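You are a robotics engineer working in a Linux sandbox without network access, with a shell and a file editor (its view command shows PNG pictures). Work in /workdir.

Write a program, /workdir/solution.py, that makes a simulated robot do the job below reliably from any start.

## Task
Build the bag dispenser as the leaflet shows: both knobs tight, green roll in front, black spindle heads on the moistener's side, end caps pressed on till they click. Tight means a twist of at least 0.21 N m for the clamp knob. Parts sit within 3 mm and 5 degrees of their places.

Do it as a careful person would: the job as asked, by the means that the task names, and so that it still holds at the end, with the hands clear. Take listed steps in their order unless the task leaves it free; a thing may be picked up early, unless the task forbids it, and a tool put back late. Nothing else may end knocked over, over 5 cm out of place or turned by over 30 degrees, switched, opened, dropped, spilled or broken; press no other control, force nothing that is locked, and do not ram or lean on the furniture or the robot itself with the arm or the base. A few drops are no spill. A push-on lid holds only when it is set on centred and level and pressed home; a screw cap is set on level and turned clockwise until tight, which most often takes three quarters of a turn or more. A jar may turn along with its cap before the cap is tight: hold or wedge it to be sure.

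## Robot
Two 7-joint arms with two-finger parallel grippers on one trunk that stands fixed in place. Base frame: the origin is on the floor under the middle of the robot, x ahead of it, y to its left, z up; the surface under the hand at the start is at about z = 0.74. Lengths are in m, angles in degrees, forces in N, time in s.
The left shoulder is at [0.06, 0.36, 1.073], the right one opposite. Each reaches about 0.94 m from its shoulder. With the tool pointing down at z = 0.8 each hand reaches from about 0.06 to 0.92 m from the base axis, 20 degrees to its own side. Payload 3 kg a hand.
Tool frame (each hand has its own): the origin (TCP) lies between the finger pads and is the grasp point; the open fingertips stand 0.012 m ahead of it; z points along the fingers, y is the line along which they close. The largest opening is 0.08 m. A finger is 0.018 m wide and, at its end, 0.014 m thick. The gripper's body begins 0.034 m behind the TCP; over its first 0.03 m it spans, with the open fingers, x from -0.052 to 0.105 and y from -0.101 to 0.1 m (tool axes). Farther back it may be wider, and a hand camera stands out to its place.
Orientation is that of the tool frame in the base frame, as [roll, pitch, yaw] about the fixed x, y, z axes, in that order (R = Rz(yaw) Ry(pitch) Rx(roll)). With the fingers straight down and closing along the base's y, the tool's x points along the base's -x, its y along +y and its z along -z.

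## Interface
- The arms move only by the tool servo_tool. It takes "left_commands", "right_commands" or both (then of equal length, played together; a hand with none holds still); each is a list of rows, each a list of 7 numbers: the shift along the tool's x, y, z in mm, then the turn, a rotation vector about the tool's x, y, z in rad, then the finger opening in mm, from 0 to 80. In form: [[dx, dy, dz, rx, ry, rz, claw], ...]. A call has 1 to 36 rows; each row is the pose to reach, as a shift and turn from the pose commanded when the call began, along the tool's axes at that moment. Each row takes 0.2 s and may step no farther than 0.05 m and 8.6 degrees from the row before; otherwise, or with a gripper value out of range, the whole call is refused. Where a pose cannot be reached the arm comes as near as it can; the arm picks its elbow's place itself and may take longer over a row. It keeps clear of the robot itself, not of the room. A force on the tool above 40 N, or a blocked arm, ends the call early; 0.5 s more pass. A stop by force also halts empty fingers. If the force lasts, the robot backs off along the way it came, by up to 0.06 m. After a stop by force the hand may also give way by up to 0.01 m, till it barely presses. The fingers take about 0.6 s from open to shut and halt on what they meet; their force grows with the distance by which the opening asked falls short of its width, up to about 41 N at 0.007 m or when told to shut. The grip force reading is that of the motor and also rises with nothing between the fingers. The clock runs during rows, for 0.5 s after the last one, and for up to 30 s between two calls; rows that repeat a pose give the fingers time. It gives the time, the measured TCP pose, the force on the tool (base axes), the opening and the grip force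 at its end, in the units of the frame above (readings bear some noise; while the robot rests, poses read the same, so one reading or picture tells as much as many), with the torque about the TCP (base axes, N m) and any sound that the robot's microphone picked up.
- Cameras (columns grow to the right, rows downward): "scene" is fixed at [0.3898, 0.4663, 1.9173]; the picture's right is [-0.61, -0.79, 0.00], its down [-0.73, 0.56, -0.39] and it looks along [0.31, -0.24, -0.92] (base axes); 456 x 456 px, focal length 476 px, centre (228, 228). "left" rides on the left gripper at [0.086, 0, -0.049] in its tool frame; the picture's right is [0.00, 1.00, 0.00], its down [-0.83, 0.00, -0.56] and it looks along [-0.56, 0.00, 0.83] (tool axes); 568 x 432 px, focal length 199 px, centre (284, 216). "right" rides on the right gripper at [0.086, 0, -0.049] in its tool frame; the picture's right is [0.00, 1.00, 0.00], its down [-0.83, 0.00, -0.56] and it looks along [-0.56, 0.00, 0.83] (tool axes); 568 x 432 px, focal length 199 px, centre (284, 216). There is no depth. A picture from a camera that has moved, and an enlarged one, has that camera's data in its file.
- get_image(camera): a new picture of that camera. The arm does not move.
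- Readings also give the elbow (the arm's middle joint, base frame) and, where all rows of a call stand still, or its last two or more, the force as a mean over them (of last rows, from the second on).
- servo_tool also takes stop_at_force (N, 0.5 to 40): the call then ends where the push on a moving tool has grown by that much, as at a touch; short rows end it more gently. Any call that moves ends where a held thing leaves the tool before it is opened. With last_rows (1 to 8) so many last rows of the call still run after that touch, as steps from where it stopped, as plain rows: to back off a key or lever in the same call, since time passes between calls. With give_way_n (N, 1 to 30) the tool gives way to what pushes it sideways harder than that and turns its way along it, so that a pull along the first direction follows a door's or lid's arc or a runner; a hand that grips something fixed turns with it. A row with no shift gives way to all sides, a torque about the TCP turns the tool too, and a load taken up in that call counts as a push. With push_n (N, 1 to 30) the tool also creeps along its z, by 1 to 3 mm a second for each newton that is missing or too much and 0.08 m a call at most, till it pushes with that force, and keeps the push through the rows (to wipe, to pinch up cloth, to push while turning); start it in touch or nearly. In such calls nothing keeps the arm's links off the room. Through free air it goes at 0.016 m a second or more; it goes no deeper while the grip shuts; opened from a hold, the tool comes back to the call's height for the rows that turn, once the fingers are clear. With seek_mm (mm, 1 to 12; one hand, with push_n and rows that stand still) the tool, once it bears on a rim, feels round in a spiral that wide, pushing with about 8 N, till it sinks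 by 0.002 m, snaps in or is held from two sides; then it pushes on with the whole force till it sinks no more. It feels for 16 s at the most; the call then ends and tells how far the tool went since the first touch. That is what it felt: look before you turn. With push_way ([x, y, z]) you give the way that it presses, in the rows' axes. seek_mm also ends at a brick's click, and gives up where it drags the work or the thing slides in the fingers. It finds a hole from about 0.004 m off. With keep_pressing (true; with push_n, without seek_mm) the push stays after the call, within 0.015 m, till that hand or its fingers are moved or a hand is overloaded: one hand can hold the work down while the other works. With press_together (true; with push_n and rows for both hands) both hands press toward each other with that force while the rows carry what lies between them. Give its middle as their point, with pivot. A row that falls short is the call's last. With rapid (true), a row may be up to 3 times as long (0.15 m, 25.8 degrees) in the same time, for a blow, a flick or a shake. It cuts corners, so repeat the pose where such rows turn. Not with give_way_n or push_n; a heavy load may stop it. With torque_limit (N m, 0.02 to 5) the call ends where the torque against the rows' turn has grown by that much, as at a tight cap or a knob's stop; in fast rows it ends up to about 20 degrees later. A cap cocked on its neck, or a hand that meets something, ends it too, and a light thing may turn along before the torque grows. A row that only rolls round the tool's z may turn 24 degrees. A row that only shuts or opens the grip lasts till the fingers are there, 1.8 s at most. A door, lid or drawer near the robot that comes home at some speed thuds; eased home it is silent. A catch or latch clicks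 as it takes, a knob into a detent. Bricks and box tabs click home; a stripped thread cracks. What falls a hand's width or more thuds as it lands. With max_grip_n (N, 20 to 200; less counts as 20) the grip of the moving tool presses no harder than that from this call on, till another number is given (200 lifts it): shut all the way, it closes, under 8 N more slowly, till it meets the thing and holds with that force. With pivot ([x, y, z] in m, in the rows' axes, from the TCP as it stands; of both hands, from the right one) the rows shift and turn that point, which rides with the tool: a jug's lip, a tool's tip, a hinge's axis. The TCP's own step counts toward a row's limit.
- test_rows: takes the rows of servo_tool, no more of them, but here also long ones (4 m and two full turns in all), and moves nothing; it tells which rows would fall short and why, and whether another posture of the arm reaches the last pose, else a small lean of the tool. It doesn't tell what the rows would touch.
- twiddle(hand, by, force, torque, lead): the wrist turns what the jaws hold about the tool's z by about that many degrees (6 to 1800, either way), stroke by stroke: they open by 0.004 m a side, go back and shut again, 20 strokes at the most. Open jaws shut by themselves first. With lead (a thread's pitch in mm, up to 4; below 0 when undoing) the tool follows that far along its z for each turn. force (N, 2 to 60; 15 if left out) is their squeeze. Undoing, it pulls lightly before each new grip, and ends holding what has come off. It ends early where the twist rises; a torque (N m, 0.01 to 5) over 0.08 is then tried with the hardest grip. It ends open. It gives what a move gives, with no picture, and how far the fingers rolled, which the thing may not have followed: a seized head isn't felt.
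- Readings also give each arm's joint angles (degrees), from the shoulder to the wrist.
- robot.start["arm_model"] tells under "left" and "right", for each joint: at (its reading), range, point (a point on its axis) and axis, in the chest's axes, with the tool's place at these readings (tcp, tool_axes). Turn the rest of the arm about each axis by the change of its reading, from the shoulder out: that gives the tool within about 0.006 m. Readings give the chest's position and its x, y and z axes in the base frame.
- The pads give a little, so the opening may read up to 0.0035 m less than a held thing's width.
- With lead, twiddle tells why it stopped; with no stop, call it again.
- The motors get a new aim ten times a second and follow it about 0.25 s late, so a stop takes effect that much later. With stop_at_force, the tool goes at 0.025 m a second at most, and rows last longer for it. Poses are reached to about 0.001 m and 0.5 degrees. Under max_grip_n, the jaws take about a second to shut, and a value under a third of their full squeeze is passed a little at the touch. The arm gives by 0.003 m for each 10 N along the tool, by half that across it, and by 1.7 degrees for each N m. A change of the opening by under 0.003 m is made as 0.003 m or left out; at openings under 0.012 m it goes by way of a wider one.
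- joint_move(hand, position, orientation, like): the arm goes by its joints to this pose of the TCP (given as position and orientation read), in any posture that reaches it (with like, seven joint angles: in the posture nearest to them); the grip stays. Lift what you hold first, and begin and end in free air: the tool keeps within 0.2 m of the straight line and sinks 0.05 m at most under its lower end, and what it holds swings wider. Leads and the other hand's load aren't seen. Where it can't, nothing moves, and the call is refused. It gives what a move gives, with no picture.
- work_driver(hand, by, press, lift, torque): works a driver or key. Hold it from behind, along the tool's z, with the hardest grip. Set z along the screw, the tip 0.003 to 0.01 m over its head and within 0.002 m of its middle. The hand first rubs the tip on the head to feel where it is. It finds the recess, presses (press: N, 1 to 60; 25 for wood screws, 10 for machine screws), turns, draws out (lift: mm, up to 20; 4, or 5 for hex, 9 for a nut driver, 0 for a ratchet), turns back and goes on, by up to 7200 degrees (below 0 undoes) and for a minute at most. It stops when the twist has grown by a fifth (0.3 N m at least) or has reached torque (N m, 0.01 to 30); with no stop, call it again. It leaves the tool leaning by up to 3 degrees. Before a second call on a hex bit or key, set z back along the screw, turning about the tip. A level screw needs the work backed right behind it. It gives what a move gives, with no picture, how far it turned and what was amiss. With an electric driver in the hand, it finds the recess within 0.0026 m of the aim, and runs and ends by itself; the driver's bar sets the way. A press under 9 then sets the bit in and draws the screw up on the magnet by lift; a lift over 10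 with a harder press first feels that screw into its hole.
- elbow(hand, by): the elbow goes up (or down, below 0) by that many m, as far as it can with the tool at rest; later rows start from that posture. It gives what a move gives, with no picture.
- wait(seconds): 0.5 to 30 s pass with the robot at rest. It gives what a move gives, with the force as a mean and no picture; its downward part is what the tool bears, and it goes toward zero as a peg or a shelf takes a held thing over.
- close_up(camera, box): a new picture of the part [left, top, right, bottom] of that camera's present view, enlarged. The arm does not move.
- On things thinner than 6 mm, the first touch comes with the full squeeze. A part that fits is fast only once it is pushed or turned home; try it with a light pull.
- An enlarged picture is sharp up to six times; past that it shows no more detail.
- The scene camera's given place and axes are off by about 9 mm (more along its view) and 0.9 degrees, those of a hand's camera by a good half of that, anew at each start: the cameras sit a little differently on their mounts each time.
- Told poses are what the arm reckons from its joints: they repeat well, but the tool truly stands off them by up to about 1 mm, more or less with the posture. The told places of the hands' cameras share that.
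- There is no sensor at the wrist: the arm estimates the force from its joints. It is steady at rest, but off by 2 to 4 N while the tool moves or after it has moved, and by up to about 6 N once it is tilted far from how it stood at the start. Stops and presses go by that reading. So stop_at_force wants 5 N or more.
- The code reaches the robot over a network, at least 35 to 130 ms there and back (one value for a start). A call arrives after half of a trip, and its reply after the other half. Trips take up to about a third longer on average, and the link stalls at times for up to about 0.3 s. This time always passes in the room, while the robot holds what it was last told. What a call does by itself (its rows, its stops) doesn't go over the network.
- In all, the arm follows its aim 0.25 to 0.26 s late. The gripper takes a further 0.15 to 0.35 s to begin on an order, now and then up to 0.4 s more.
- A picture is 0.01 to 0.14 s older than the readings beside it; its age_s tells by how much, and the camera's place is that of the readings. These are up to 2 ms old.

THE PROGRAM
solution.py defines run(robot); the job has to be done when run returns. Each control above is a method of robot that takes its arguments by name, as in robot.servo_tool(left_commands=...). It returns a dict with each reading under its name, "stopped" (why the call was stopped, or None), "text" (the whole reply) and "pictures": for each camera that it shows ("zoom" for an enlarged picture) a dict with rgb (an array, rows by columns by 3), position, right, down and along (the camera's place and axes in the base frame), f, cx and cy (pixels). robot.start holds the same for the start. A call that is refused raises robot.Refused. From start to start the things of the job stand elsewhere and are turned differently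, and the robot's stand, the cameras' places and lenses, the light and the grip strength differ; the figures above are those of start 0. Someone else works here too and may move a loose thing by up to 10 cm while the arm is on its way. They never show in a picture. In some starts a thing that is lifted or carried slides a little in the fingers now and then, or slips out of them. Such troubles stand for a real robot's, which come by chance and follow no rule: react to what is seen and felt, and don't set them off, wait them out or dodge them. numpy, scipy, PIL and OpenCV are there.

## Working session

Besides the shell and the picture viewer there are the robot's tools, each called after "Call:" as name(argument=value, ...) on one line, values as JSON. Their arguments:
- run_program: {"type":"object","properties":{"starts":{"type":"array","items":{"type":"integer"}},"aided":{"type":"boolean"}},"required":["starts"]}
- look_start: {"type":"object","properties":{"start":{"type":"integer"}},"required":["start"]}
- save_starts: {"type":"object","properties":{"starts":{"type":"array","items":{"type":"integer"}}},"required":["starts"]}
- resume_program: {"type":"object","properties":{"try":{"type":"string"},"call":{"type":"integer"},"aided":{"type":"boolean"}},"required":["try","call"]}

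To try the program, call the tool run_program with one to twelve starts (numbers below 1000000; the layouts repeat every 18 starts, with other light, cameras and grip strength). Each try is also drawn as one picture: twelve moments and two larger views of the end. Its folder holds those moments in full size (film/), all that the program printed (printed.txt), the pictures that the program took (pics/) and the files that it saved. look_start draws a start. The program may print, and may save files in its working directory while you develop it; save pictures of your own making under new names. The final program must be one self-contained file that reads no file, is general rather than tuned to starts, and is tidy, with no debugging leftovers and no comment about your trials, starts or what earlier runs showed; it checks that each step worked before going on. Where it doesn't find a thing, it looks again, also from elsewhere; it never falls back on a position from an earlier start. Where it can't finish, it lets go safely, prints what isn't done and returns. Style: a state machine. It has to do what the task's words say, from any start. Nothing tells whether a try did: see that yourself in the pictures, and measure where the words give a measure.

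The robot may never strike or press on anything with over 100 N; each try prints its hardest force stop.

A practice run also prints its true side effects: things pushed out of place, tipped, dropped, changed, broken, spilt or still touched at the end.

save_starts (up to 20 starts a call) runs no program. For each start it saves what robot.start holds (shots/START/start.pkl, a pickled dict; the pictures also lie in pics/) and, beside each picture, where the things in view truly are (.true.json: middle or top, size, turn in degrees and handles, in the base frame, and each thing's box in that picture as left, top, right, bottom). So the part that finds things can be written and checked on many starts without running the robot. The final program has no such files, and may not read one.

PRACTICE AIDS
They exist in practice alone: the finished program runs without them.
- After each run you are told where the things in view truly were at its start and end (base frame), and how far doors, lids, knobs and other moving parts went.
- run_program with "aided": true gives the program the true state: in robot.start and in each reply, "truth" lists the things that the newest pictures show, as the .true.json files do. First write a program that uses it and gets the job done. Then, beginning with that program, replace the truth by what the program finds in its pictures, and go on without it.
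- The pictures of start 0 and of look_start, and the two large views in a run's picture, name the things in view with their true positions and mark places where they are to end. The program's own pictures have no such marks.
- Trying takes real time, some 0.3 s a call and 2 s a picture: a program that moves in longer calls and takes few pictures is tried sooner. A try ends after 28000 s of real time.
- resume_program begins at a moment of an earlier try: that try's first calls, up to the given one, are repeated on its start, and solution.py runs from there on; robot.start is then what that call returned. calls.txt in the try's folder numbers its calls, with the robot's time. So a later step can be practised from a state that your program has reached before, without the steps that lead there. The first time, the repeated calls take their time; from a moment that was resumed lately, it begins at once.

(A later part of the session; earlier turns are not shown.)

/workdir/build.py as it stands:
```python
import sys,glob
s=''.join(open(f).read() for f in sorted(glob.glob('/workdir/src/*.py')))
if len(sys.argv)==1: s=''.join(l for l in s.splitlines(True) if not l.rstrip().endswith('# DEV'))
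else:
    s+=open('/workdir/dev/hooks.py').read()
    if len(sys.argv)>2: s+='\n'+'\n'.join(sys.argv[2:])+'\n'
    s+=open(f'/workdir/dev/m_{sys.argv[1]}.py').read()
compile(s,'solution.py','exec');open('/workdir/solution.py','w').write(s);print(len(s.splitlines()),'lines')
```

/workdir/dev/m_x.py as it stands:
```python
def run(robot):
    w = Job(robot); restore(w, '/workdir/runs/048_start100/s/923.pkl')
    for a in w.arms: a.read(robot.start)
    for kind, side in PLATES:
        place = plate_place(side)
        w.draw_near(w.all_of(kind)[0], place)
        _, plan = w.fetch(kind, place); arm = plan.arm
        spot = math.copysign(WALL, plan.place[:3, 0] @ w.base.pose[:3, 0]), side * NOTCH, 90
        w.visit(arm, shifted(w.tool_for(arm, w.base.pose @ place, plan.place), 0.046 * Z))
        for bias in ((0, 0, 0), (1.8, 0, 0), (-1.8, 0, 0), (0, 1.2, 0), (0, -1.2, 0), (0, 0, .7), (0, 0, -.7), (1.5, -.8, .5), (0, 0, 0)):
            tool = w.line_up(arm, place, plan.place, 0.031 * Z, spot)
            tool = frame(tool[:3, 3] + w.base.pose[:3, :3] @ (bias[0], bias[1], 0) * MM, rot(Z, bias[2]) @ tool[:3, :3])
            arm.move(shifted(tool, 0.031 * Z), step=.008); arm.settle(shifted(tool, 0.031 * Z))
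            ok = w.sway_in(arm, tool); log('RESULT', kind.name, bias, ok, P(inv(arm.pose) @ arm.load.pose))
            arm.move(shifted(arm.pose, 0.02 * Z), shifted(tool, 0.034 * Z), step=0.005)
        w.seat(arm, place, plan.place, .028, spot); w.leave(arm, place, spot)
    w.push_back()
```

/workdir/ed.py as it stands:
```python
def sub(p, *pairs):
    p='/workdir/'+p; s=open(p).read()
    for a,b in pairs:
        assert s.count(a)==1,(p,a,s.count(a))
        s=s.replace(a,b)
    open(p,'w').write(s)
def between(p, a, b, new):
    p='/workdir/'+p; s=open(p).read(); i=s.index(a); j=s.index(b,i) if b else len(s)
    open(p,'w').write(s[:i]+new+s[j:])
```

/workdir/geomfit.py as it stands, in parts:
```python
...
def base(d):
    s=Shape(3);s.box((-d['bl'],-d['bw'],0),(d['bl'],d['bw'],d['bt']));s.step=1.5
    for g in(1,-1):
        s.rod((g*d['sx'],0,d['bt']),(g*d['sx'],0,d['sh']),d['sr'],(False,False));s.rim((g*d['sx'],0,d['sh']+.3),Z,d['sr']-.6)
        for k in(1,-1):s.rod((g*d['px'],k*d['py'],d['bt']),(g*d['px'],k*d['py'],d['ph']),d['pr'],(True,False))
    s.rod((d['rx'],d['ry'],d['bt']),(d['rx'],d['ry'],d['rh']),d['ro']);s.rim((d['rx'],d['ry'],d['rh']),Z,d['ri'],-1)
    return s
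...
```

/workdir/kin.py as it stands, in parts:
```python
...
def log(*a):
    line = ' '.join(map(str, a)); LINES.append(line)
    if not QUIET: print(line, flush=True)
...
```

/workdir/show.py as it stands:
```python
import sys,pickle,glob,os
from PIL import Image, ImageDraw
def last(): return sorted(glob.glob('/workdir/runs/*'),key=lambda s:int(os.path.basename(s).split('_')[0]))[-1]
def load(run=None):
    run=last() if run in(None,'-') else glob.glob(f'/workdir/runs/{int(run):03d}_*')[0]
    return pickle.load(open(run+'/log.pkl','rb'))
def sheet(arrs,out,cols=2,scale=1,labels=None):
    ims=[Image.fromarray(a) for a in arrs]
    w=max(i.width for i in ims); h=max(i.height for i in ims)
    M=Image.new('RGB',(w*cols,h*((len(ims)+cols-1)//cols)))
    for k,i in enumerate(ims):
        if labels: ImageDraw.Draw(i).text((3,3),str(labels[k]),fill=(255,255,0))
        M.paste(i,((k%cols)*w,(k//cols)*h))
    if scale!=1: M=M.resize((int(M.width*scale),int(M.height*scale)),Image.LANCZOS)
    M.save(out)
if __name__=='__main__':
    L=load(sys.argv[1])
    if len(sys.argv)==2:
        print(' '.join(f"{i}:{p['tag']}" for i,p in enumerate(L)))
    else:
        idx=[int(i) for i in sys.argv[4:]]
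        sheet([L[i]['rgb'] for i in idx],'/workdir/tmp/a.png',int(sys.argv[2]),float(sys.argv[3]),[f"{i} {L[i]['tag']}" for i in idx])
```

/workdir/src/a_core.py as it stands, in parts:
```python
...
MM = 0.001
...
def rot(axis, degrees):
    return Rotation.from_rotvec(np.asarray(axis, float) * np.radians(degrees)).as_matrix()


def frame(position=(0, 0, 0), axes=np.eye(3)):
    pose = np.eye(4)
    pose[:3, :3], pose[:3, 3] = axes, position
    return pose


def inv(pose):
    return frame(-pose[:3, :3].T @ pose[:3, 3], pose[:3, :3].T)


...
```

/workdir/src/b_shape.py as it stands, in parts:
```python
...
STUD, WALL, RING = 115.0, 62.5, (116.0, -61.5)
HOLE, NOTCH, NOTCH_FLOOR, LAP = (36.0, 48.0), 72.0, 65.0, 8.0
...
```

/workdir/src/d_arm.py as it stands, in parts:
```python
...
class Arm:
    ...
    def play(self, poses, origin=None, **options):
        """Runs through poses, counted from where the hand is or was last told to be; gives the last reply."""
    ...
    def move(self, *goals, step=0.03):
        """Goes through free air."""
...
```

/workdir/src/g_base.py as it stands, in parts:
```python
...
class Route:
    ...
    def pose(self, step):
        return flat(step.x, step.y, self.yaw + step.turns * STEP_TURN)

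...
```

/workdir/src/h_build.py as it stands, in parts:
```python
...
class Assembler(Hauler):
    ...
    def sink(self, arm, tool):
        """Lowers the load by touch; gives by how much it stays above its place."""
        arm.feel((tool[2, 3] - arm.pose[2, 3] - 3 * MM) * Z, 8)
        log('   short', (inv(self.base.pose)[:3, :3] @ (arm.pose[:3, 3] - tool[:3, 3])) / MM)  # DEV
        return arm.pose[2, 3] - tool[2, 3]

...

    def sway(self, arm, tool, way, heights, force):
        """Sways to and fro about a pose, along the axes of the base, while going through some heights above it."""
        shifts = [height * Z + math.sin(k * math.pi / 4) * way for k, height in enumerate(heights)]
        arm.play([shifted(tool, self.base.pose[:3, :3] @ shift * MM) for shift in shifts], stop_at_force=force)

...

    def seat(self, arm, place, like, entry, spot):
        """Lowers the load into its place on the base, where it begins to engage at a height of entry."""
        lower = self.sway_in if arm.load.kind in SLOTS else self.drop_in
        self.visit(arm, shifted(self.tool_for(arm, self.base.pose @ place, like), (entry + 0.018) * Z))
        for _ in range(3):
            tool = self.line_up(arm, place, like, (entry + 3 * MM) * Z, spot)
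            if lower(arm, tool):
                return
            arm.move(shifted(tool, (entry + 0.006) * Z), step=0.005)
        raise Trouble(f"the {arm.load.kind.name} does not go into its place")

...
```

```bash
cd /workdir && cat > tmp/e1.py <<'E'
from ed import *
between('src/h_build.py','    def sway(self, arm','    def seat(self','''    def work_in(self, arm, tool):
        """Sways one end of a plate after the other into its notch, then feels along for its laps; tells whether it is in.

        At first the laps are kept beside the walls, so that it is known at what height the plate meets them.
        """
        origin = frame((tool @ inv(arm.pose) @ arm.load.pose)[:3, 3], self.base.pose[:3, :3])

        def at(along, one_end, other_end):
            (aside, height), (yaw, pitch) = np.add(one_end, other_end) / 2, np.degrees(np.subtract(one_end, other_end) / (2 * WALL))
            return origin @ frame(np.array([along, aside, height]) * MM, rot(Z, yaw) @ rot(Y, -pitch)) @ inv(origin) @ tool

        swaying = [(2.6 * math.sin(k * math.pi / 4), height) for k, height in enumerate(np.linspace(30, 24, 25))]
        arm.play([at(4, end, (0, 32)) for end in swaying] + [at(4, (0, 24), end) for end in swaying]
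                 + [at(along, (0, 22), (0, 22)) for along in (3, 1.5, 0, 0)], stop_at_force=20)
        for along in (0.9, -0.9, 1.8, -1.8, 2.7, -2.7, None):
            short = self.sink(arm, tool)
            if along is None or abs(short - LAP * MM) > 4 * MM:
                return short < 4 * MM
            arm.move(at(along, (0, LAP + 4), (0, LAP + 4)))

''')
sub('src/h_build.py',("self.sway_in if","self.work_in if"))
sub('dev/m_x.py',("w.sway_in","w.work_in"),
("((0, 0, 0), (1.8, 0, 0), (-1.8, 0, 0), (0, 1.2, 0), (0, -1.2, 0), (0, 0, .7), (0, 0, -.7), (1.5, -.8, .5), (0, 0, 0))","((0, 0, 0), (1.8, 0, 0), (0, 0, .7), (0, 0, -.7), (0, 1.2, 0), (-1.5, -.8, .5), (0, 0, 1.1), (0, 0, -1.1), (0, 0, 0))"))
E
PYTHONPATH=. python3 tmp/e1.py && python3 build.py x && python3 kin.py 0 | cut -c1-200; cat > res.sh <<'E'
grep "RESULT\|short\|as much\|left \(notice\|tongue\) [a-z]* \[" runs/$1/log.txt | sed 's/  */ /g; s/\[ /[/g; s/.*servo_tool {.stop_at_force.: \([0-9]*\)}.*F \(\[[^]]*\]\).*in row \([0-9]*\).*/   stop\1 row \3/; s/^\[[^]]*\]//; s/\(RESULT.*\)/\1@/' | tr '\n' ' ' | tr '@' '\n' | sed 's/stop8 row [0-9]*//g; s/short//g; s/  */ /g' | cut -c1-260
E
```

```text
2432 lines
0 OK  8s sim 672 hauls 13 takes 14 {'end': 1} {} set()
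```

Call:
resume_program(try="048_start100", call=923)

```text
start 100: the program ran to its end; ended at 2660 s after 419 calls; force stops 0; side effects: none; picture: runs/050_start100/film.png
truly, at the start (base frame, m): dispenser base middle [0.799, 0.043, 0.754], turned -17.0 degrees; dispenser cheek middle [0.894, -0.164, 0.782], turned -85.0 degrees; dispenser cheek middle [0.975, 0.287, 0.782], turned 2.0 degrees; green produce roll middle [0.646, 0.321, 0.765], turned -171.0 degrees; roll spindle middle [0.621, -0.359, 0.766], turned -156.0 degrees; red produce roll middle [0.725, 0.28, 0.765], turned -176.0 degrees; roll spindle middle [0.677, -0.338, 0.766], turned -156.0 degrees; tongue bar middle [0.81, 0.456, 0.771], turned -90.0 degrees; notice plate middle [0.866, 0.456, 0.785], turned -90.0 degrees; finger moistener middle [0.817, -0.351, 0.756], turned 139.0 degrees; clamp knob middle [0.643, -0.154, 0.755], turned -120.0 degrees; clamp knob middle [0.718, -0.153, 0.755], turned -79.0 degrees; end cap middle [0.629, 0.435, 0.751], turned -146.0 degrees; end cap middle [0.736, 0.476, 0.751], turned 143.0 degrees; spindle rest middle [0.644, -0.337, 0.754], turned -69.0 degrees; plate block middle [0.838, 0.456, 0.75], turned -90.0 degrees
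truly, at the end (base frame, m): dispenser base middle [0.652, 0.079, 0.754], turned -88.0 degrees; dispenser cheek middle [0.655, -0.011, 0.79], turned -88.0 degrees; dispenser cheek middle [0.648, 0.171, 0.79], turned 92.0 degrees; green produce roll middle [0.615, 0.079, 0.792], turned -178.0 degrees; roll spindle middle [0.616, 0.076, 0.795], turned -178.0 degrees; red produce roll middle [0.688, 0.08, 0.792], turned -178.0 degrees; roll spindle middle [0.688, 0.078, 0.795], turned -178.0 degrees; tongue bar middle [0.58, 0.077, 0.828], turned -88.0 degrees; notice plate middle [0.724, 0.083, 0.842], turned -88.0 degrees; finger moistener middle [0.817, -0.351, 0.756], turned 139.0 degrees; clamp knob middle [0.656, -0.036, 0.768], turned -122.0 degrees; clamp knob middle [0.647, 0.194, 0.768], turned 8.0 degrees; end cap middle [0.685, 0.157, 0.795], turned 2.0 degrees; end cap middle [0.612, 0.155, 0.795], turned -178.0 degrees; plate block middle [0.838, 0.455, 0.75], turned -92.0 degrees; bread bag roll middle [0.674, -0.687, 0.762], turned 0.0 degrees
```

```bash
cd /workdir && bash res.sh 050_start100
```

```text
 [-0.3 0.26 0.87] RESULT notice plate (0, 0, 0) True [-1. -0.2 64.4] [179.9 -0.2 -179.9]
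 [-0.47 0.22 1.66] RESULT notice plate (1.8, 0, 0) True [-1.1 -0.1 64.4] [179.9 -0.1 -179.9]
 [-0.39 0.96 21.41] RESULT notice plate (0, 0, 0.7) False [-1.1 -0.2 64.5] [179.8 -0.1 -179.9]
 [0.82 0.97 20.56] RESULT notice plate (0, 0, -0.7) False [-1.3 -0.2 64.5] [179.8 0.1 -179.9]
 [-0.49 -0.78 1.26] RESULT notice plate (0, 1.2, 0) True [-0.9 -0.2 64.8] [179.8 -0.3 -179.9]
 [1.21 -0.14 20.99] RESULT notice plate (-1.5, -0.8, 0.5) False [-0.9 -0.2 64.8] [179.8 -0.3 -179.9]
 [0.34 0.65 20.68] RESULT notice plate (0, 0, 1.1) False [-0.8 -0.1 65. ] [179.9 -0.4 -179.9]
 [-0.28 0.73 20.99] RESULT notice plate (0, 0, -1.1) False [-0.8 -0.1 65. ] [179.9 -0.3 -179.9]
 [-0.37 0.07 1.12] RESULT notice plate (0, 0, 0) True [-0.8 -0.2 65.1] [179.8 -0.4 -179.9]
 [0.19 0.05 1.12] left notice plate [0.42 0. 0.85] [-0.02 0.51 18.9 ] RESULT tongue bar (0, 0, 0) False [-0.1 0.4 26.8] [-179.8 -0.1 179.6]
 [-0.69 0.97 -0.38] RESULT tongue bar (1.8, 0, 0) True [-0.4 0.3 27.6] [-179.8 0.1 179.7]
 [-0.32 0.96 19.64] RESULT tongue bar (0, 0, 0.7) False [-0.4 0.2 27.6] [-179.7 -0.1 179.8]
 [-0.43 0.48 19.44] RESULT tongue bar (0, 0, -0.7) False [-0.3 0.1 27.6] [-179.9 -0.3 179.8]
 [0.47 0.26 18.88] RESULT tongue bar (0, 1.2, 0) False [0.2 0.2 27.6] [-179.9 -1.3 179.8]
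 [0.77 -0.08 19.34] RESULT tongue bar (-1.5, -0.8, 0.5) False [0.4 0.1 27.6] [-179.9 -1.8 179.7]
 [-0.12 0.07 19.54] RESULT tongue bar (0, 0, 1.1) False [0.4 0.1 27.6] [-179.9 -1.9 179.7]
 [0.17 0.76 20.41] RESULT tongue bar (0, 0, -1.1) False [0.5 0. 26.8] [180. -1.6 179.8]
 [0.6 0.61 19.8 ] RESULT tongue bar (0, 0, 0) False [0.4 0.1 26.6] [-179.9 -1.8 179.8]
 [0.63 0.74 0.95] left tongue bar [0.84 0.99 -0.07] 
```

```bash
cd /workdir && grep -n "ROUND\|dropped" runs/043_start68/log.txt runs/043_start59/log.txt | cut -c1-120 | head -12; ls runs/043_start68/v | wc -l; grep -n "examine tongue" runs/048_start100/log.txt; python3 off.py 48.100 3 0.9 raw 300 301 302
```

```text
runs/043_start68/log.txt:25:[29 76s v10] dropped notice plate 1 [733.9 531.9 832.9] [ -0.5   0.1 -90.9]
runs/043_start68/log.txt:31:[41 94s v12] dropped tongue bar 1 [750.7 326.3 833.1] [  0.2  -1.  -90.8]
runs/043_start68/log.txt:36:[53 112s v14] dropped knob 1 [ 698.2 -166.2  825.5] [-1.5  0.6 -0. ]
runs/043_start68/log.txt:40:[64 131s v16] dropped knob 1 [633.9 -17.  825.9] [-1.1  0.6 -0. ]
runs/043_start68/log.txt:49:[78 153s v19] dropped end cap 1 [636.1 456.4 834. ] [ -0.    0.7 -87.3]
runs/043_start68/log.txt:53:[90 171s v21] dropped moistener 1 [ 799.3 -348.9  824. ] [ 0.6 -1.1  0. ]
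runs/043_start68/log.txt:58:[99 187s v23] dropped spindle 1 [ 699.3 -257.8  850.4] [  0.2  -0.3 123.4]
runs/043_start68/log.txt:62:[111 206s v25] dropped cheek 1 [ 852.7 -284.5  825.3] [ 0.2 -0.1 86.4]
runs/043_start68/log.txt:65:[130 250s v33] ROUND notice plate
runs/043_start68/log.txt:66:[136 262s v36] ROUND tongue bar
runs/043_start68/log.txt:67:[143 280s v39] ROUND knob
runs/043_start68/log.txt:68:[149 294s v42] ROUND knob
57
559:[1079 2281s v303]    examine tongue bar 0.73 [663.8 240.2 749.2] [ 0.   7.2 92.5]
```

View /workdir/tmp/a.png

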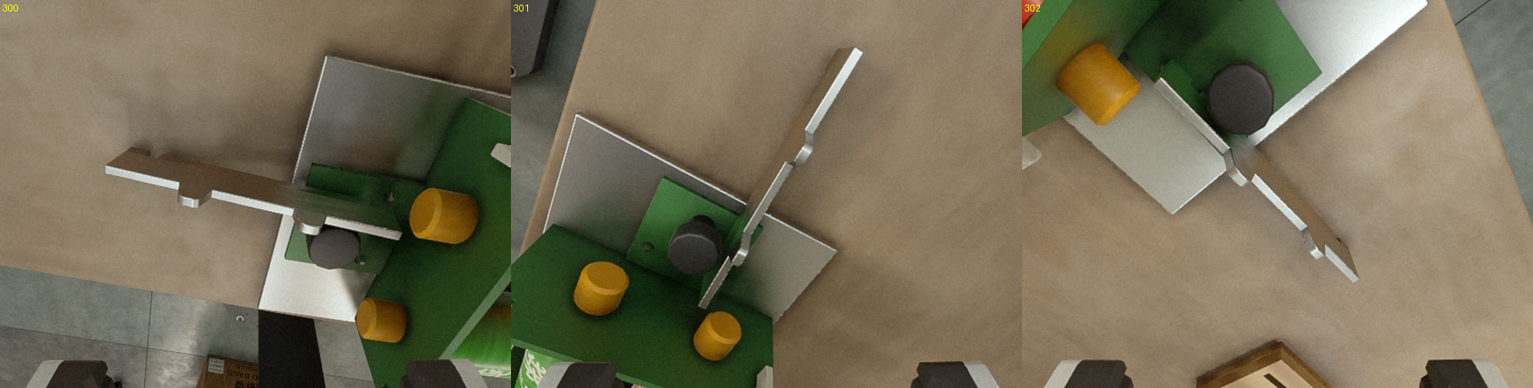

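```bash
cd /workdir && wc -l src/*.py && cat src/h_build.py
```

```text
    95 src/a_core.py
   317 src/b_shape.py
   418 src/c_vision.py
   180 src/d_arm.py
   297 src/e_world.py
   356 src/f_handling.py
   190 src/g_base.py
   344 src/h_build.py
   148 src/i_job.py
  2345 total


# ---------------------------------------------------------------- putting the parts together

PITCH, SWING, TIGHT = 1.25, 15.0, 0.21
GIVE, FINGER_PLAY = 0.3 * MM, 5.0


class Assembler(Hauler):
    block_home = None

    def sight(self, arm, spot, radius=0.05, part=None):
        """Measures a part or the load against the base, in a whole picture and a close one of a spot on the base."""
        self.base.move_to(flat(*self.base.pose[:2, 3], heading(self.base.pose[:3, 0])))
        views = [arm.look(), arm.look(apply(self.base.pose, np.array(spot) * MM), radius)]
        parts = [self.base] + [other for other in (part or arm.load,) if other]
        before = [part.pose for part in parts]
        fit(parts, views, self.things, ROUGH[2:] + FINE[2:], ASTRAY if part else AS_SEEN)
        log('   sight', *[f'{p.kind.name} {p.support:.2f} {D(inv(b) @ p.pose)}' for p, b in zip(parts, before)])  # DEV
        for part in parts:
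            if part.support < SURE:
                raise Lost(part)

    def line_up(self, arm, place, like, offset, spot, radius=0.05):
        """Brings the load to an offset from its place on the base; gives the tool pose at the place itself."""
        for _ in range(3):
            self.sight(arm, spot, radius)
            tool = self.tool_for(arm, self.base.pose @ place, like)
            if gap(tool, like)[1] > 15 or self.room(arm, tool, arm.opening, [arm.load, arm.other.load]) < -1.5 * MM:
                raise Trouble(f"the {arm.load.kind.name} sits awry in the fingers")
            goal = shifted(tool, self.base.pose[:3, :3] @ offset)
            distance = gap(arm.pose, goal)[0]
            arm.move(goal, step=0.008)
            arm.settle(goal)
            if distance < 1.5 * MM:
                break
        return tool

    def sink(self, arm, tool):
        """Lowers the load by touch; gives by how much it stays above its place."""
        arm.feel((tool[2, 3] - arm.pose[2, 3] - 3 * MM) * Z, 8)
        log('   short', (inv(self.base.pose)[:3, :3] @ (arm.pose[:3, 3] - tool[:3, 3])) / MM)  # DEV
        return arm.pose[2, 3] - tool[2, 3]

    def drop_in(self, arm, tool):
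        """Lowers a part onto its pins or into its ring, and feels round for them if it stays up; tells whether it is in."""
        if self.sink(arm, tool) > 1.4 * MM:
            arm.play([arm.pose] * 4, push_n=10, seek_mm=3, push_way=(-arm.pose[2, :3]).tolist())
        return arm.pose[2, 3] - tool[2, 3] < 1.4 * MM

    def work_in(self, arm, tool):
        """Sways one end of a plate after the other into its notch, then feels along for its laps; tells whether it is in.

        At first the laps are kept beside the walls, so that it is known at what height the plate meets them.
        """
        origin = frame((tool @ inv(arm.pose) @ arm.load.pose)[:3, 3], self.base.pose[:3, :3])

        def at(along, one_end, other_end):
            (aside, height), (yaw, pitch) = np.add(one_end, other_end) / 2, np.degrees(np.subtract(one_end, other_end) / (2 * WALL))
            return origin @ frame(np.array([along, aside, height]) * MM, rot(Z, yaw) @ rot(Y, -pitch)) @ inv(origin) @ tool

        swaying = [(2.6 * math.sin(k * math.pi / 4), height) for k, height in enumerate(np.linspace(30, 24, 25))]
        arm.play([at(4, end, (0, 32)) for end in swaying] + [at(4, (0, 24), end) for end in swaying]
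                 + [at(along, (0, 22), (0, 22)) for along in (3, 1.5, 0, 0)], stop_at_force=20)
        for along in (0.9, -0.9, 1.8, -1.8, 2.7, -2.7, None):
            short = self.sink(arm, tool)
            if along is None or abs(short - LAP * MM) > 4 * MM:
                return short < 4 * MM
            arm.move(at(along, (0, LAP + 4), (0, LAP + 4)))

    def seat(self, arm, place, like, entry, spot):
        """Lowers the load into its place on the base, where it begins to engage at a height of entry."""
        lower = self.work_in if arm.load.kind in SLOTS else self.drop_in
        self.visit(arm, shifted(self.tool_for(arm, self.base.pose @ place, like), (entry + 0.018) * Z))
        for _ in range(3):
            tool = self.line_up(arm, place, like, (entry + 3 * MM) * Z, spot)
            if lower(arm, tool):
                return
            arm.move(shifted(tool, (entry + 0.006) * Z), step=0.005)
        raise Trouble(f"the {arm.load.kind.name} does not go into its place")

    def leave(self, arm, place, spot):
        """Lets go of a seated part and looks whether it has stayed in its place."""
        part = arm.load
        self.release(arm)
        part.pose = self.base.pose @ place
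        self.sight(arm, spot, part=part)
        log('   left', part.kind.name, self.offset(part, place) / MM)  # DEV
        if np.linalg.norm(self.offset(part, place)) > 4 * MM:
            raise Trouble(f"the {part.kind.name} has not stayed in its place")
        self.mount(part, place)
        return part

    def fetch(self, kind, place, **wishes):
        """Takes up a loose part of a kind so that it can go to a place on the base. One that has fallen comes first."""
        target = self.base.pose @ place
        parts = sorted(self.loose(kind), key=lambda part: gap(part.pose, target)[0])
        fallen = [part for part in parts if not upright(part) or clearance(part.shape, part.pose, self.base.shape, self.base.pose) < 3 * MM]
        parts = fallen[:1] or parts
        planners = [functools.partial(self.choose, part, target, **wishes) for part in parts]
        for _ in range(5):
            for part, planner in zip(parts, planners):
                plan = upright(part) and self.take(part, planner)
                if plan:
                    return part, plan
            plan = self.bring(parts[0], target, planners[0])
            if plan:
                return parts[0], plan
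        raise Trouble(f"no hand can bring a {kind.name} to its place")

    def outward(self, side, lean=-90.0, aside=-1.0):
        """A test of whether a tool has its camera toward one end of the base, and leans and stands that way."""
        away, middle = side * self.base.pose[:3, 0], self.base.pose[:3, 3]
        return lambda tool: (unit(tool[:2, 0]) @ away[:2] > 0.9 and abs(tool[2, 1]) < 0.1
                             and -tool[:3, 2] @ away >= math.sin(math.radians(lean)) and (tool[:3, 3] - middle) @ away > aside)

    def hand_for(self, side):
        return self.right if side > 0 else self.left

    def fit_cheek(self, side):
        place, spot = cheek_place(side), (side * 100, 0, 20)
        _, plan = self.fetch(CHEEK, place)
        self.seat(plan.arm, place, plan.place, 0.02, spot)
        self.leave(plan.arm, place, spot)

    def start_knob(self, side):
        arm, place = self.hand_for(side), knob_place(side) @ drawn(0, 0, THREAD)
        _, plan = self.fetch(KNOB, place, arms=[arm], needs=self.outward(side))
        self.seat(arm, place, plan.place, 0.008, (side * STUD, 0, 25))
        return self.leave(arm, place, (side * STUD, 0, 25))

    def over_knob(self, side):
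        return self.stud_tool(self.base.pose, side, 90 + 90 * side, 50)

    def wind(self, arm, home):
        """Five short strokes, since the cheek leaves the hand no room for long ones; gives the last one's twist."""
        stroke = [(-SWING, 37), (-SWING, 0), (0, 0), (SWING, 0), (SWING, 0), (SWING, 37), (0, 37)]
        arm.move(home)
        rows = [[0, 0, 0, 0, 0, math.radians(turn), claw] for turn, claw in (5 * stroke)[:-2]]
        stopped = arm.call("servo_tool", **{arm.name + "_commands": rows})["stopped"]
        gripped, width = arm.torque[2], arm.opening
        arm.set_claw(37)
        if stopped or width < 0.024:
            raise Trouble("a knob cannot be turned")
        return gripped - arm.torque[2]

    def inspect(self, arm, part, place, spot, radius=0.04):
        """Measures by how much a mounted part is off its place, along the axes of the base."""
        self.base.riders.remove(part)
        try:
            self.sight(arm, spot, radius, part)
        finally:
            self.base.riders.append(part)
        return self.offset(part, place)

    def tighten(self, knob, side):
        """Winds a knob down until it is on its seat and holds against the twist, or sinks no more."""
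        arm, place, spot = self.hand_for(side), knob_place(side), (side * STUD, 0, 30)
        self.visit(arm, shifted(self.over_knob(side), 0.03 * Z), 42)
        heights, twists = [self.inspect(arm, knob, place, spot)[2] / MM], []
        while len(twists) < 26:
            for _ in range(int(np.clip(heights[-1] / PITCH * 2.4, 1, 3))):
                twists.append(self.wind(arm, self.over_knob(side)))
            heights.append(self.inspect(arm, knob, place, spot)[2] / MM)
            log('   wound', np.array(heights), np.array(twists))  # DEV
            holds = len(twists) > 2 and max(twists[-3:]) > TIGHT and np.median(twists[-3:]) > TIGHT / 2
            stalled = len(heights) > 4 and heights[-5] - heights[-1] < 0.6
            if heights[-1] < 0.8 and (holds or stalled):
                knob.pose = self.base.pose @ place
                return arm.move(self.over_knob(side), shifted(self.over_knob(side), 0.06 * Z), step=0.015)
        raise Trouble("a knob does not come tight")

    def hold_roll(self, kind, y):
        arm, place = self.left, drawn(0, y, AXIS + 1)
        _, plan = self.fetch(kind, place, arms=[arm], needs=self.outward(-1, 10, 0.015))
        self.visit(arm, shifted(self.tool_for(arm, self.base.pose @ place, plan.place), 0.075 * Z))
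        tool = self.line_up(arm, place, plan.place, 0.066 * Z, (-WALL, y, 80))
        arm.move(tool, step=0.01)
        arm.settle(tool, 0.5 * MM)

    def thread(self, place, like):
        """Pushes the spindle in the right hand through both cheeks.

        Its tip is measured beside the hole, where the plain cheek lies behind it.
        """
        arm, along, y = self.right, self.base.pose[:3, 0], place[1, 3] / MM
        beside = np.array([0.153, math.copysign(0.016, y), 0])
        self.visit(arm, shifted(self.tool_for(arm, self.base.pose @ place, like), self.base.pose[:3, :3] @ (beside + 0.01 * X)))
        for _ in range(3):
            tool = self.line_up(arm, place, like, beside, (WALL, 1.2 * y, AXIS), 0.035)
            ready = shifted(tool, 0.152 * along)
            arm.move(ready, step=0.008)
            arm.settle(ready)
            for force in (7, 9, 11):
                if not arm.feel(tool[:3, 3] + 0.005 * along - arm.pose[:3, 3], force, 4.5 * MM)["stopped"]:
                    if self.measure(arm, arm.load) and self.offset(arm.load, place)[0] < 0.012:
                        return arm.feel(-(self.offset(arm.load, place)[0] + 2 * MM) * along, 7)
                    arm.call("elbow", hand=arm.other.name, by=-0.05)  # the other arm may be in the way
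                    break
            arm.move(shifted(ready, 0.005 * along), step=0.008)
        raise Trouble("a spindle does not go through")

    def hang_roll(self, kind, y):
        """The left hand holds a roll between the cheeks while the right hand pushes a spindle through it."""
        self.hold_roll(kind, y)
        roll = self.left.load
        spindle, plan = self.fetch(SPINDLE, spindle_place(y), arms=[self.right], needs=self.outward(1, 10))
        self.thread(spindle_place(y), plan.place)
        self.mount(spindle, spindle_place(y))
        self.mount(roll, roll_place(y))
        self.release(self.right)
        self.release(self.left)

    def centre_roll(self, roll, y):
        """Slides a roll along its spindle to the middle between the cheeks."""
        arm = self.left
        over = lambda x, z: self.base.pose @ posture(np.array([x, y, z]) * MM, 0)
        self.visit(arm, over(0, AXIS + 70), 60)
        for _ in range(4):
            miss = self.inspect(arm, roll, roll_place(y), (-WALL / 2, y, AXIS + 20), 0.06)[0] / MM
            if abs(miss) < 1.5:
                return
            arm.move(over(miss, AXIS + 6), step=0.01)
            arm.set_claw(0)
            arm.move(over(0, AXIS + 7), step=0.002)
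            arm.set_claw(60)
            roll.pose = self.base.pose @ roll_place(y)
            arm.move(over(0, AXIS + 70), step=0.015)
        raise Trouble(f"the {roll.kind.name} does not stay in the middle")

    def back_up(self, side, y, end):
        """Brings a hand's shut fingers up against one end of a spindle."""
        arm = self.hand_for(side)
        behind = lambda rise: self.base.pose @ posture(np.array([side * (end + 15), y, AXIS + 2 + rise]) * MM, 90 + 90 * side)
        arm.set_claw(0)
        self.travel(arm, behind(30))
        self.sight(arm, (side * WALL, y, AXIS))
        arm.move(behind(0), step=0.01)
        arm.feel(-side * 0.009 * self.base.pose[:3, 0], 6)

    def set_cap(self, y):
        """Slips a cap over the tip of a spindle, while the right hand keeps the spindle from backing out."""
        arm, place, along = self.left, cap_place(y), self.base.pose[:3, 0]
        cap, plan = self.fetch(CAP, place, arms=[arm], needs=self.outward(-1))
        self.back_up(1, y, HEAD_END)
        self.travel(arm, shifted(self.tool_for(arm, self.base.pose @ place, plan.place), -0.03 * along))
        for _ in range(3):
            self.line_up(arm, place, plan.place, -0.019 * X, (-75, y, AXIS), 0.035)
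            arm.feel(0.02 * along, 7)
            log('   cap', self.offset(cap, place) / MM)  # DEV
            if self.offset(cap, place)[0] > -4.5 * MM:
                return self.leave(arm, place @ drawn(-CAP_SNAP - 1, 0, 0), (-75, y, AXIS))
            arm.move(shifted(arm.pose, -0.018 * along), step=0.005)
        raise Trouble("a cap does not go over its spindle")

    def squeeze(self):
        """Both hands press toward each other, harder and harder, until a cap is heard to snap home."""
        for force in (8, 14, 19, 23, 26, 29, 32, 34, 36, 38, 40, 44, 50):
            shifts = [GIVE * (arm.force + arm.side * force * self.base.pose[:3, 0]) for arm in self.arms]
            reply = self.left.call("servo_tool", **{arm.name + "_commands": arm.rows([shifted(arm.pose, shift)] * 3, arm.pose)
                                                    for arm, shift in zip(self.arms, shifts)})
            log('   squeeze', force, self.left.force, self.right.force, (inv(self.base.pose) @ self.left.pose)[:3, 3] / MM, (inv(self.base.pose) @ self.right.pose)[:3, 3] / MM)  # DEV
            snapped = any(sound in str(reply.get("heard")) for sound in ("snap", "click"))
            if snapped or reply["stopped"]:
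                break
        for _ in range(2):
            shifts = [GIVE * arm.force - arm.side * 2 * MM * self.base.pose[:3, 0] for arm in self.arms]
            self.left.call("servo_tool", **{arm.name + "_commands": arm.rows([shifted(arm.pose, shift)] * 3, arm.pose)
                                            for arm, shift in zip(self.arms, shifts)})
        return snapped

    def press_cap(self, cap, y):
        """Presses a cap home between the shut fingers of both hands."""
        if gap(self.right.pose, self.base.pose @ spindle_place(y))[0] > 0.035:
            self.back_up(1, y, HEAD_END)
        self.back_up(-1, y, CAP_END + CAP_SNAP)
        snapped = self.squeeze()
        for arm in self.arms:
            arm.move(shifted(arm.pose, 0.04 * Z), step=0.015)
        miss = self.inspect(self.left, cap, cap_place(y), (-75, y, AXIS))[0] / MM
        log('   cap', snapped, miss)  # DEV
        if not snapped and miss < -CAP_SNAP:
            raise Trouble("a cap does not click home")

    def slide_block(self, y, z, by):
        """Sets open fingers side by side at a place on the plate block and moves them across its length.

        They rise a little as they go, so that their friction cannot wedge the block against the table.
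        """
        block = self.block

        def tool(lean, ahead=0.0, rise=0.0):
            return block.pose @ posture(np.array([0, y + ahead, z + rise]) * MM, 90, (lean, 0, 0))

        options = [(max(arm.strain(tool(lean)), arm.strain(tool(lean, by))) + lean / 400, arm, lean)
                   for arm in self.arms for lean in (14, 20, 26, 32, 38) if self.room(arm, tool(lean), 0.08) > 1 * MM]
        if not options:
            raise Trouble("no hand can get at the plate block")
        _, arm, lean = min(options, key=lambda option: option[0])
        self.visit(arm, tool(lean) @ drawn(0, 0, -HOVER / MM), 80)
        if not self.measure(arm, block, ROUGH):
            raise Lost(block)
        self.block_home = block.pose if self.block_home is None else self.block_home
        way = math.copysign(1, by)
        start, under_way, end, eased = tool(lean), tool(lean, 15 * way, 3), tool(lean, by, 5), tool(lean, by - 4 * way, 5)
        log('slide', by, lean, P(start))  # DEV
        arm.move(start, step=0.01)
        arm.move(under_way, end, step=0.005)
        arm.move(eased, eased @ drawn(0, 0, -HOVER / MM), step=0.012)
        block.move_to(block.pose @ drawn(0, by - FINGER_PLAY * way, 0))
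        if not self.measure(arm, block, WIDE):
            raise Lost(block)

    def draw_near(self, plate, place):
        """Hooks behind the tongue bar and draws the block nearer, if a plate in it is out of easy reach."""
        block, stands = self.block, self.block.pose
        for way in range(0, 160 if plate in block.riders else 0, 10):
            block.move_to(stands @ drawn(0, -way, 0))
            plan = self.choose(plate, self.base.pose @ place)
            block.move_to(stands)
            if plan and plan.arm.strain(plan.pick) < (0.6 if way else 0.85):
                if way:
                    self.slide_block(-9, 38, -way - FINGER_PLAY)
                return

    def push_back(self):
        """Pushes the block back to where it stood before it was drawn near."""
        for _ in range(3):
            way = 0 if self.block_home is None else (inv(self.block.pose) @ self.block_home)[1, 3] / MM
            if way < 15:
                return
            self.slide_block(-68, 19, way + FINGER_PLAY)
        raise Trouble("the plate block does not go back to its place")

    def fit_plate(self, kind, side):
        _, plan = self.fetch(kind, plate_place(side))
        spot = math.copysign(WALL, plan.place[:3, 0] @ self.base.pose[:3, 0]), side * NOTCH, 90
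        self.seat(plan.arm, plate_place(side), plan.place, 0.028, spot)
        self.leave(plan.arm, plate_place(side), spot)

    def fit_moistener(self):
        _, plan = self.fetch(MOISTENER, MOISTENER_PLACE)
        self.seat(plan.arm, MOISTENER_PLACE, plan.place, 0.007, (*RING, 14))
        self.leave(plan.arm, MOISTENER_PLACE, (*RING, 14))
```

```bash
cd /workdir && cat dev/m_x.py && cat res.sh
```

```text
def run(robot):
    w = Job(robot); restore(w, '/workdir/runs/048_start100/s/923.pkl')
    for a in w.arms: a.read(robot.start)
    for kind, side in PLATES:
        place = plate_place(side)
        w.draw_near(w.all_of(kind)[0], place)
        _, plan = w.fetch(kind, place); arm = plan.arm
        spot = math.copysign(WALL, plan.place[:3, 0] @ w.base.pose[:3, 0]), side * NOTCH, 90
        w.visit(arm, shifted(w.tool_for(arm, w.base.pose @ place, plan.place), 0.046 * Z))
        for bias in ((0, 0, 0), (1.8, 0, 0), (0, 0, .7), (0, 0, -.7), (0, 1.2, 0), (-1.5, -.8, .5), (0, 0, 1.1), (0, 0, -1.1), (0, 0, 0)):
            tool = w.line_up(arm, place, plan.place, 0.031 * Z, spot)
            tool = frame(tool[:3, 3] + w.base.pose[:3, :3] @ (bias[0], bias[1], 0) * MM, rot(Z, bias[2]) @ tool[:3, :3])
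            arm.move(shifted(tool, 0.031 * Z), step=.008); arm.settle(shifted(tool, 0.031 * Z))
            ok = w.work_in(arm, tool); log('RESULT', kind.name, bias, ok, P(inv(arm.pose) @ arm.load.pose))
            arm.move(shifted(arm.pose, 0.02 * Z), shifted(tool, 0.034 * Z), step=0.005)
        w.seat(arm, place, plan.place, .028, spot); w.leave(arm, place, spot)
    w.push_back()
grep "RESULT\|short\|as much\|left \(notice\|tongue\) [a-z]* \[" runs/$1/log.txt | sed 's/  */ /g; s/\[ /[/g; s/.*servo_tool {.stop_at_force.: \([0-9]*\)}.*F \(\[[^]]*\]\).*in row \([0-9]*\).*/   stop\1 row \3/; s/^\[[^]]*\]//; s/\(RESULT.*\)/\1@/' | tr '\n' ' ' | tr '@' '\n' | sed 's/stop8 row [0-9]*//g; s/short//g; s/  */ /g' | cut -c1-260
```

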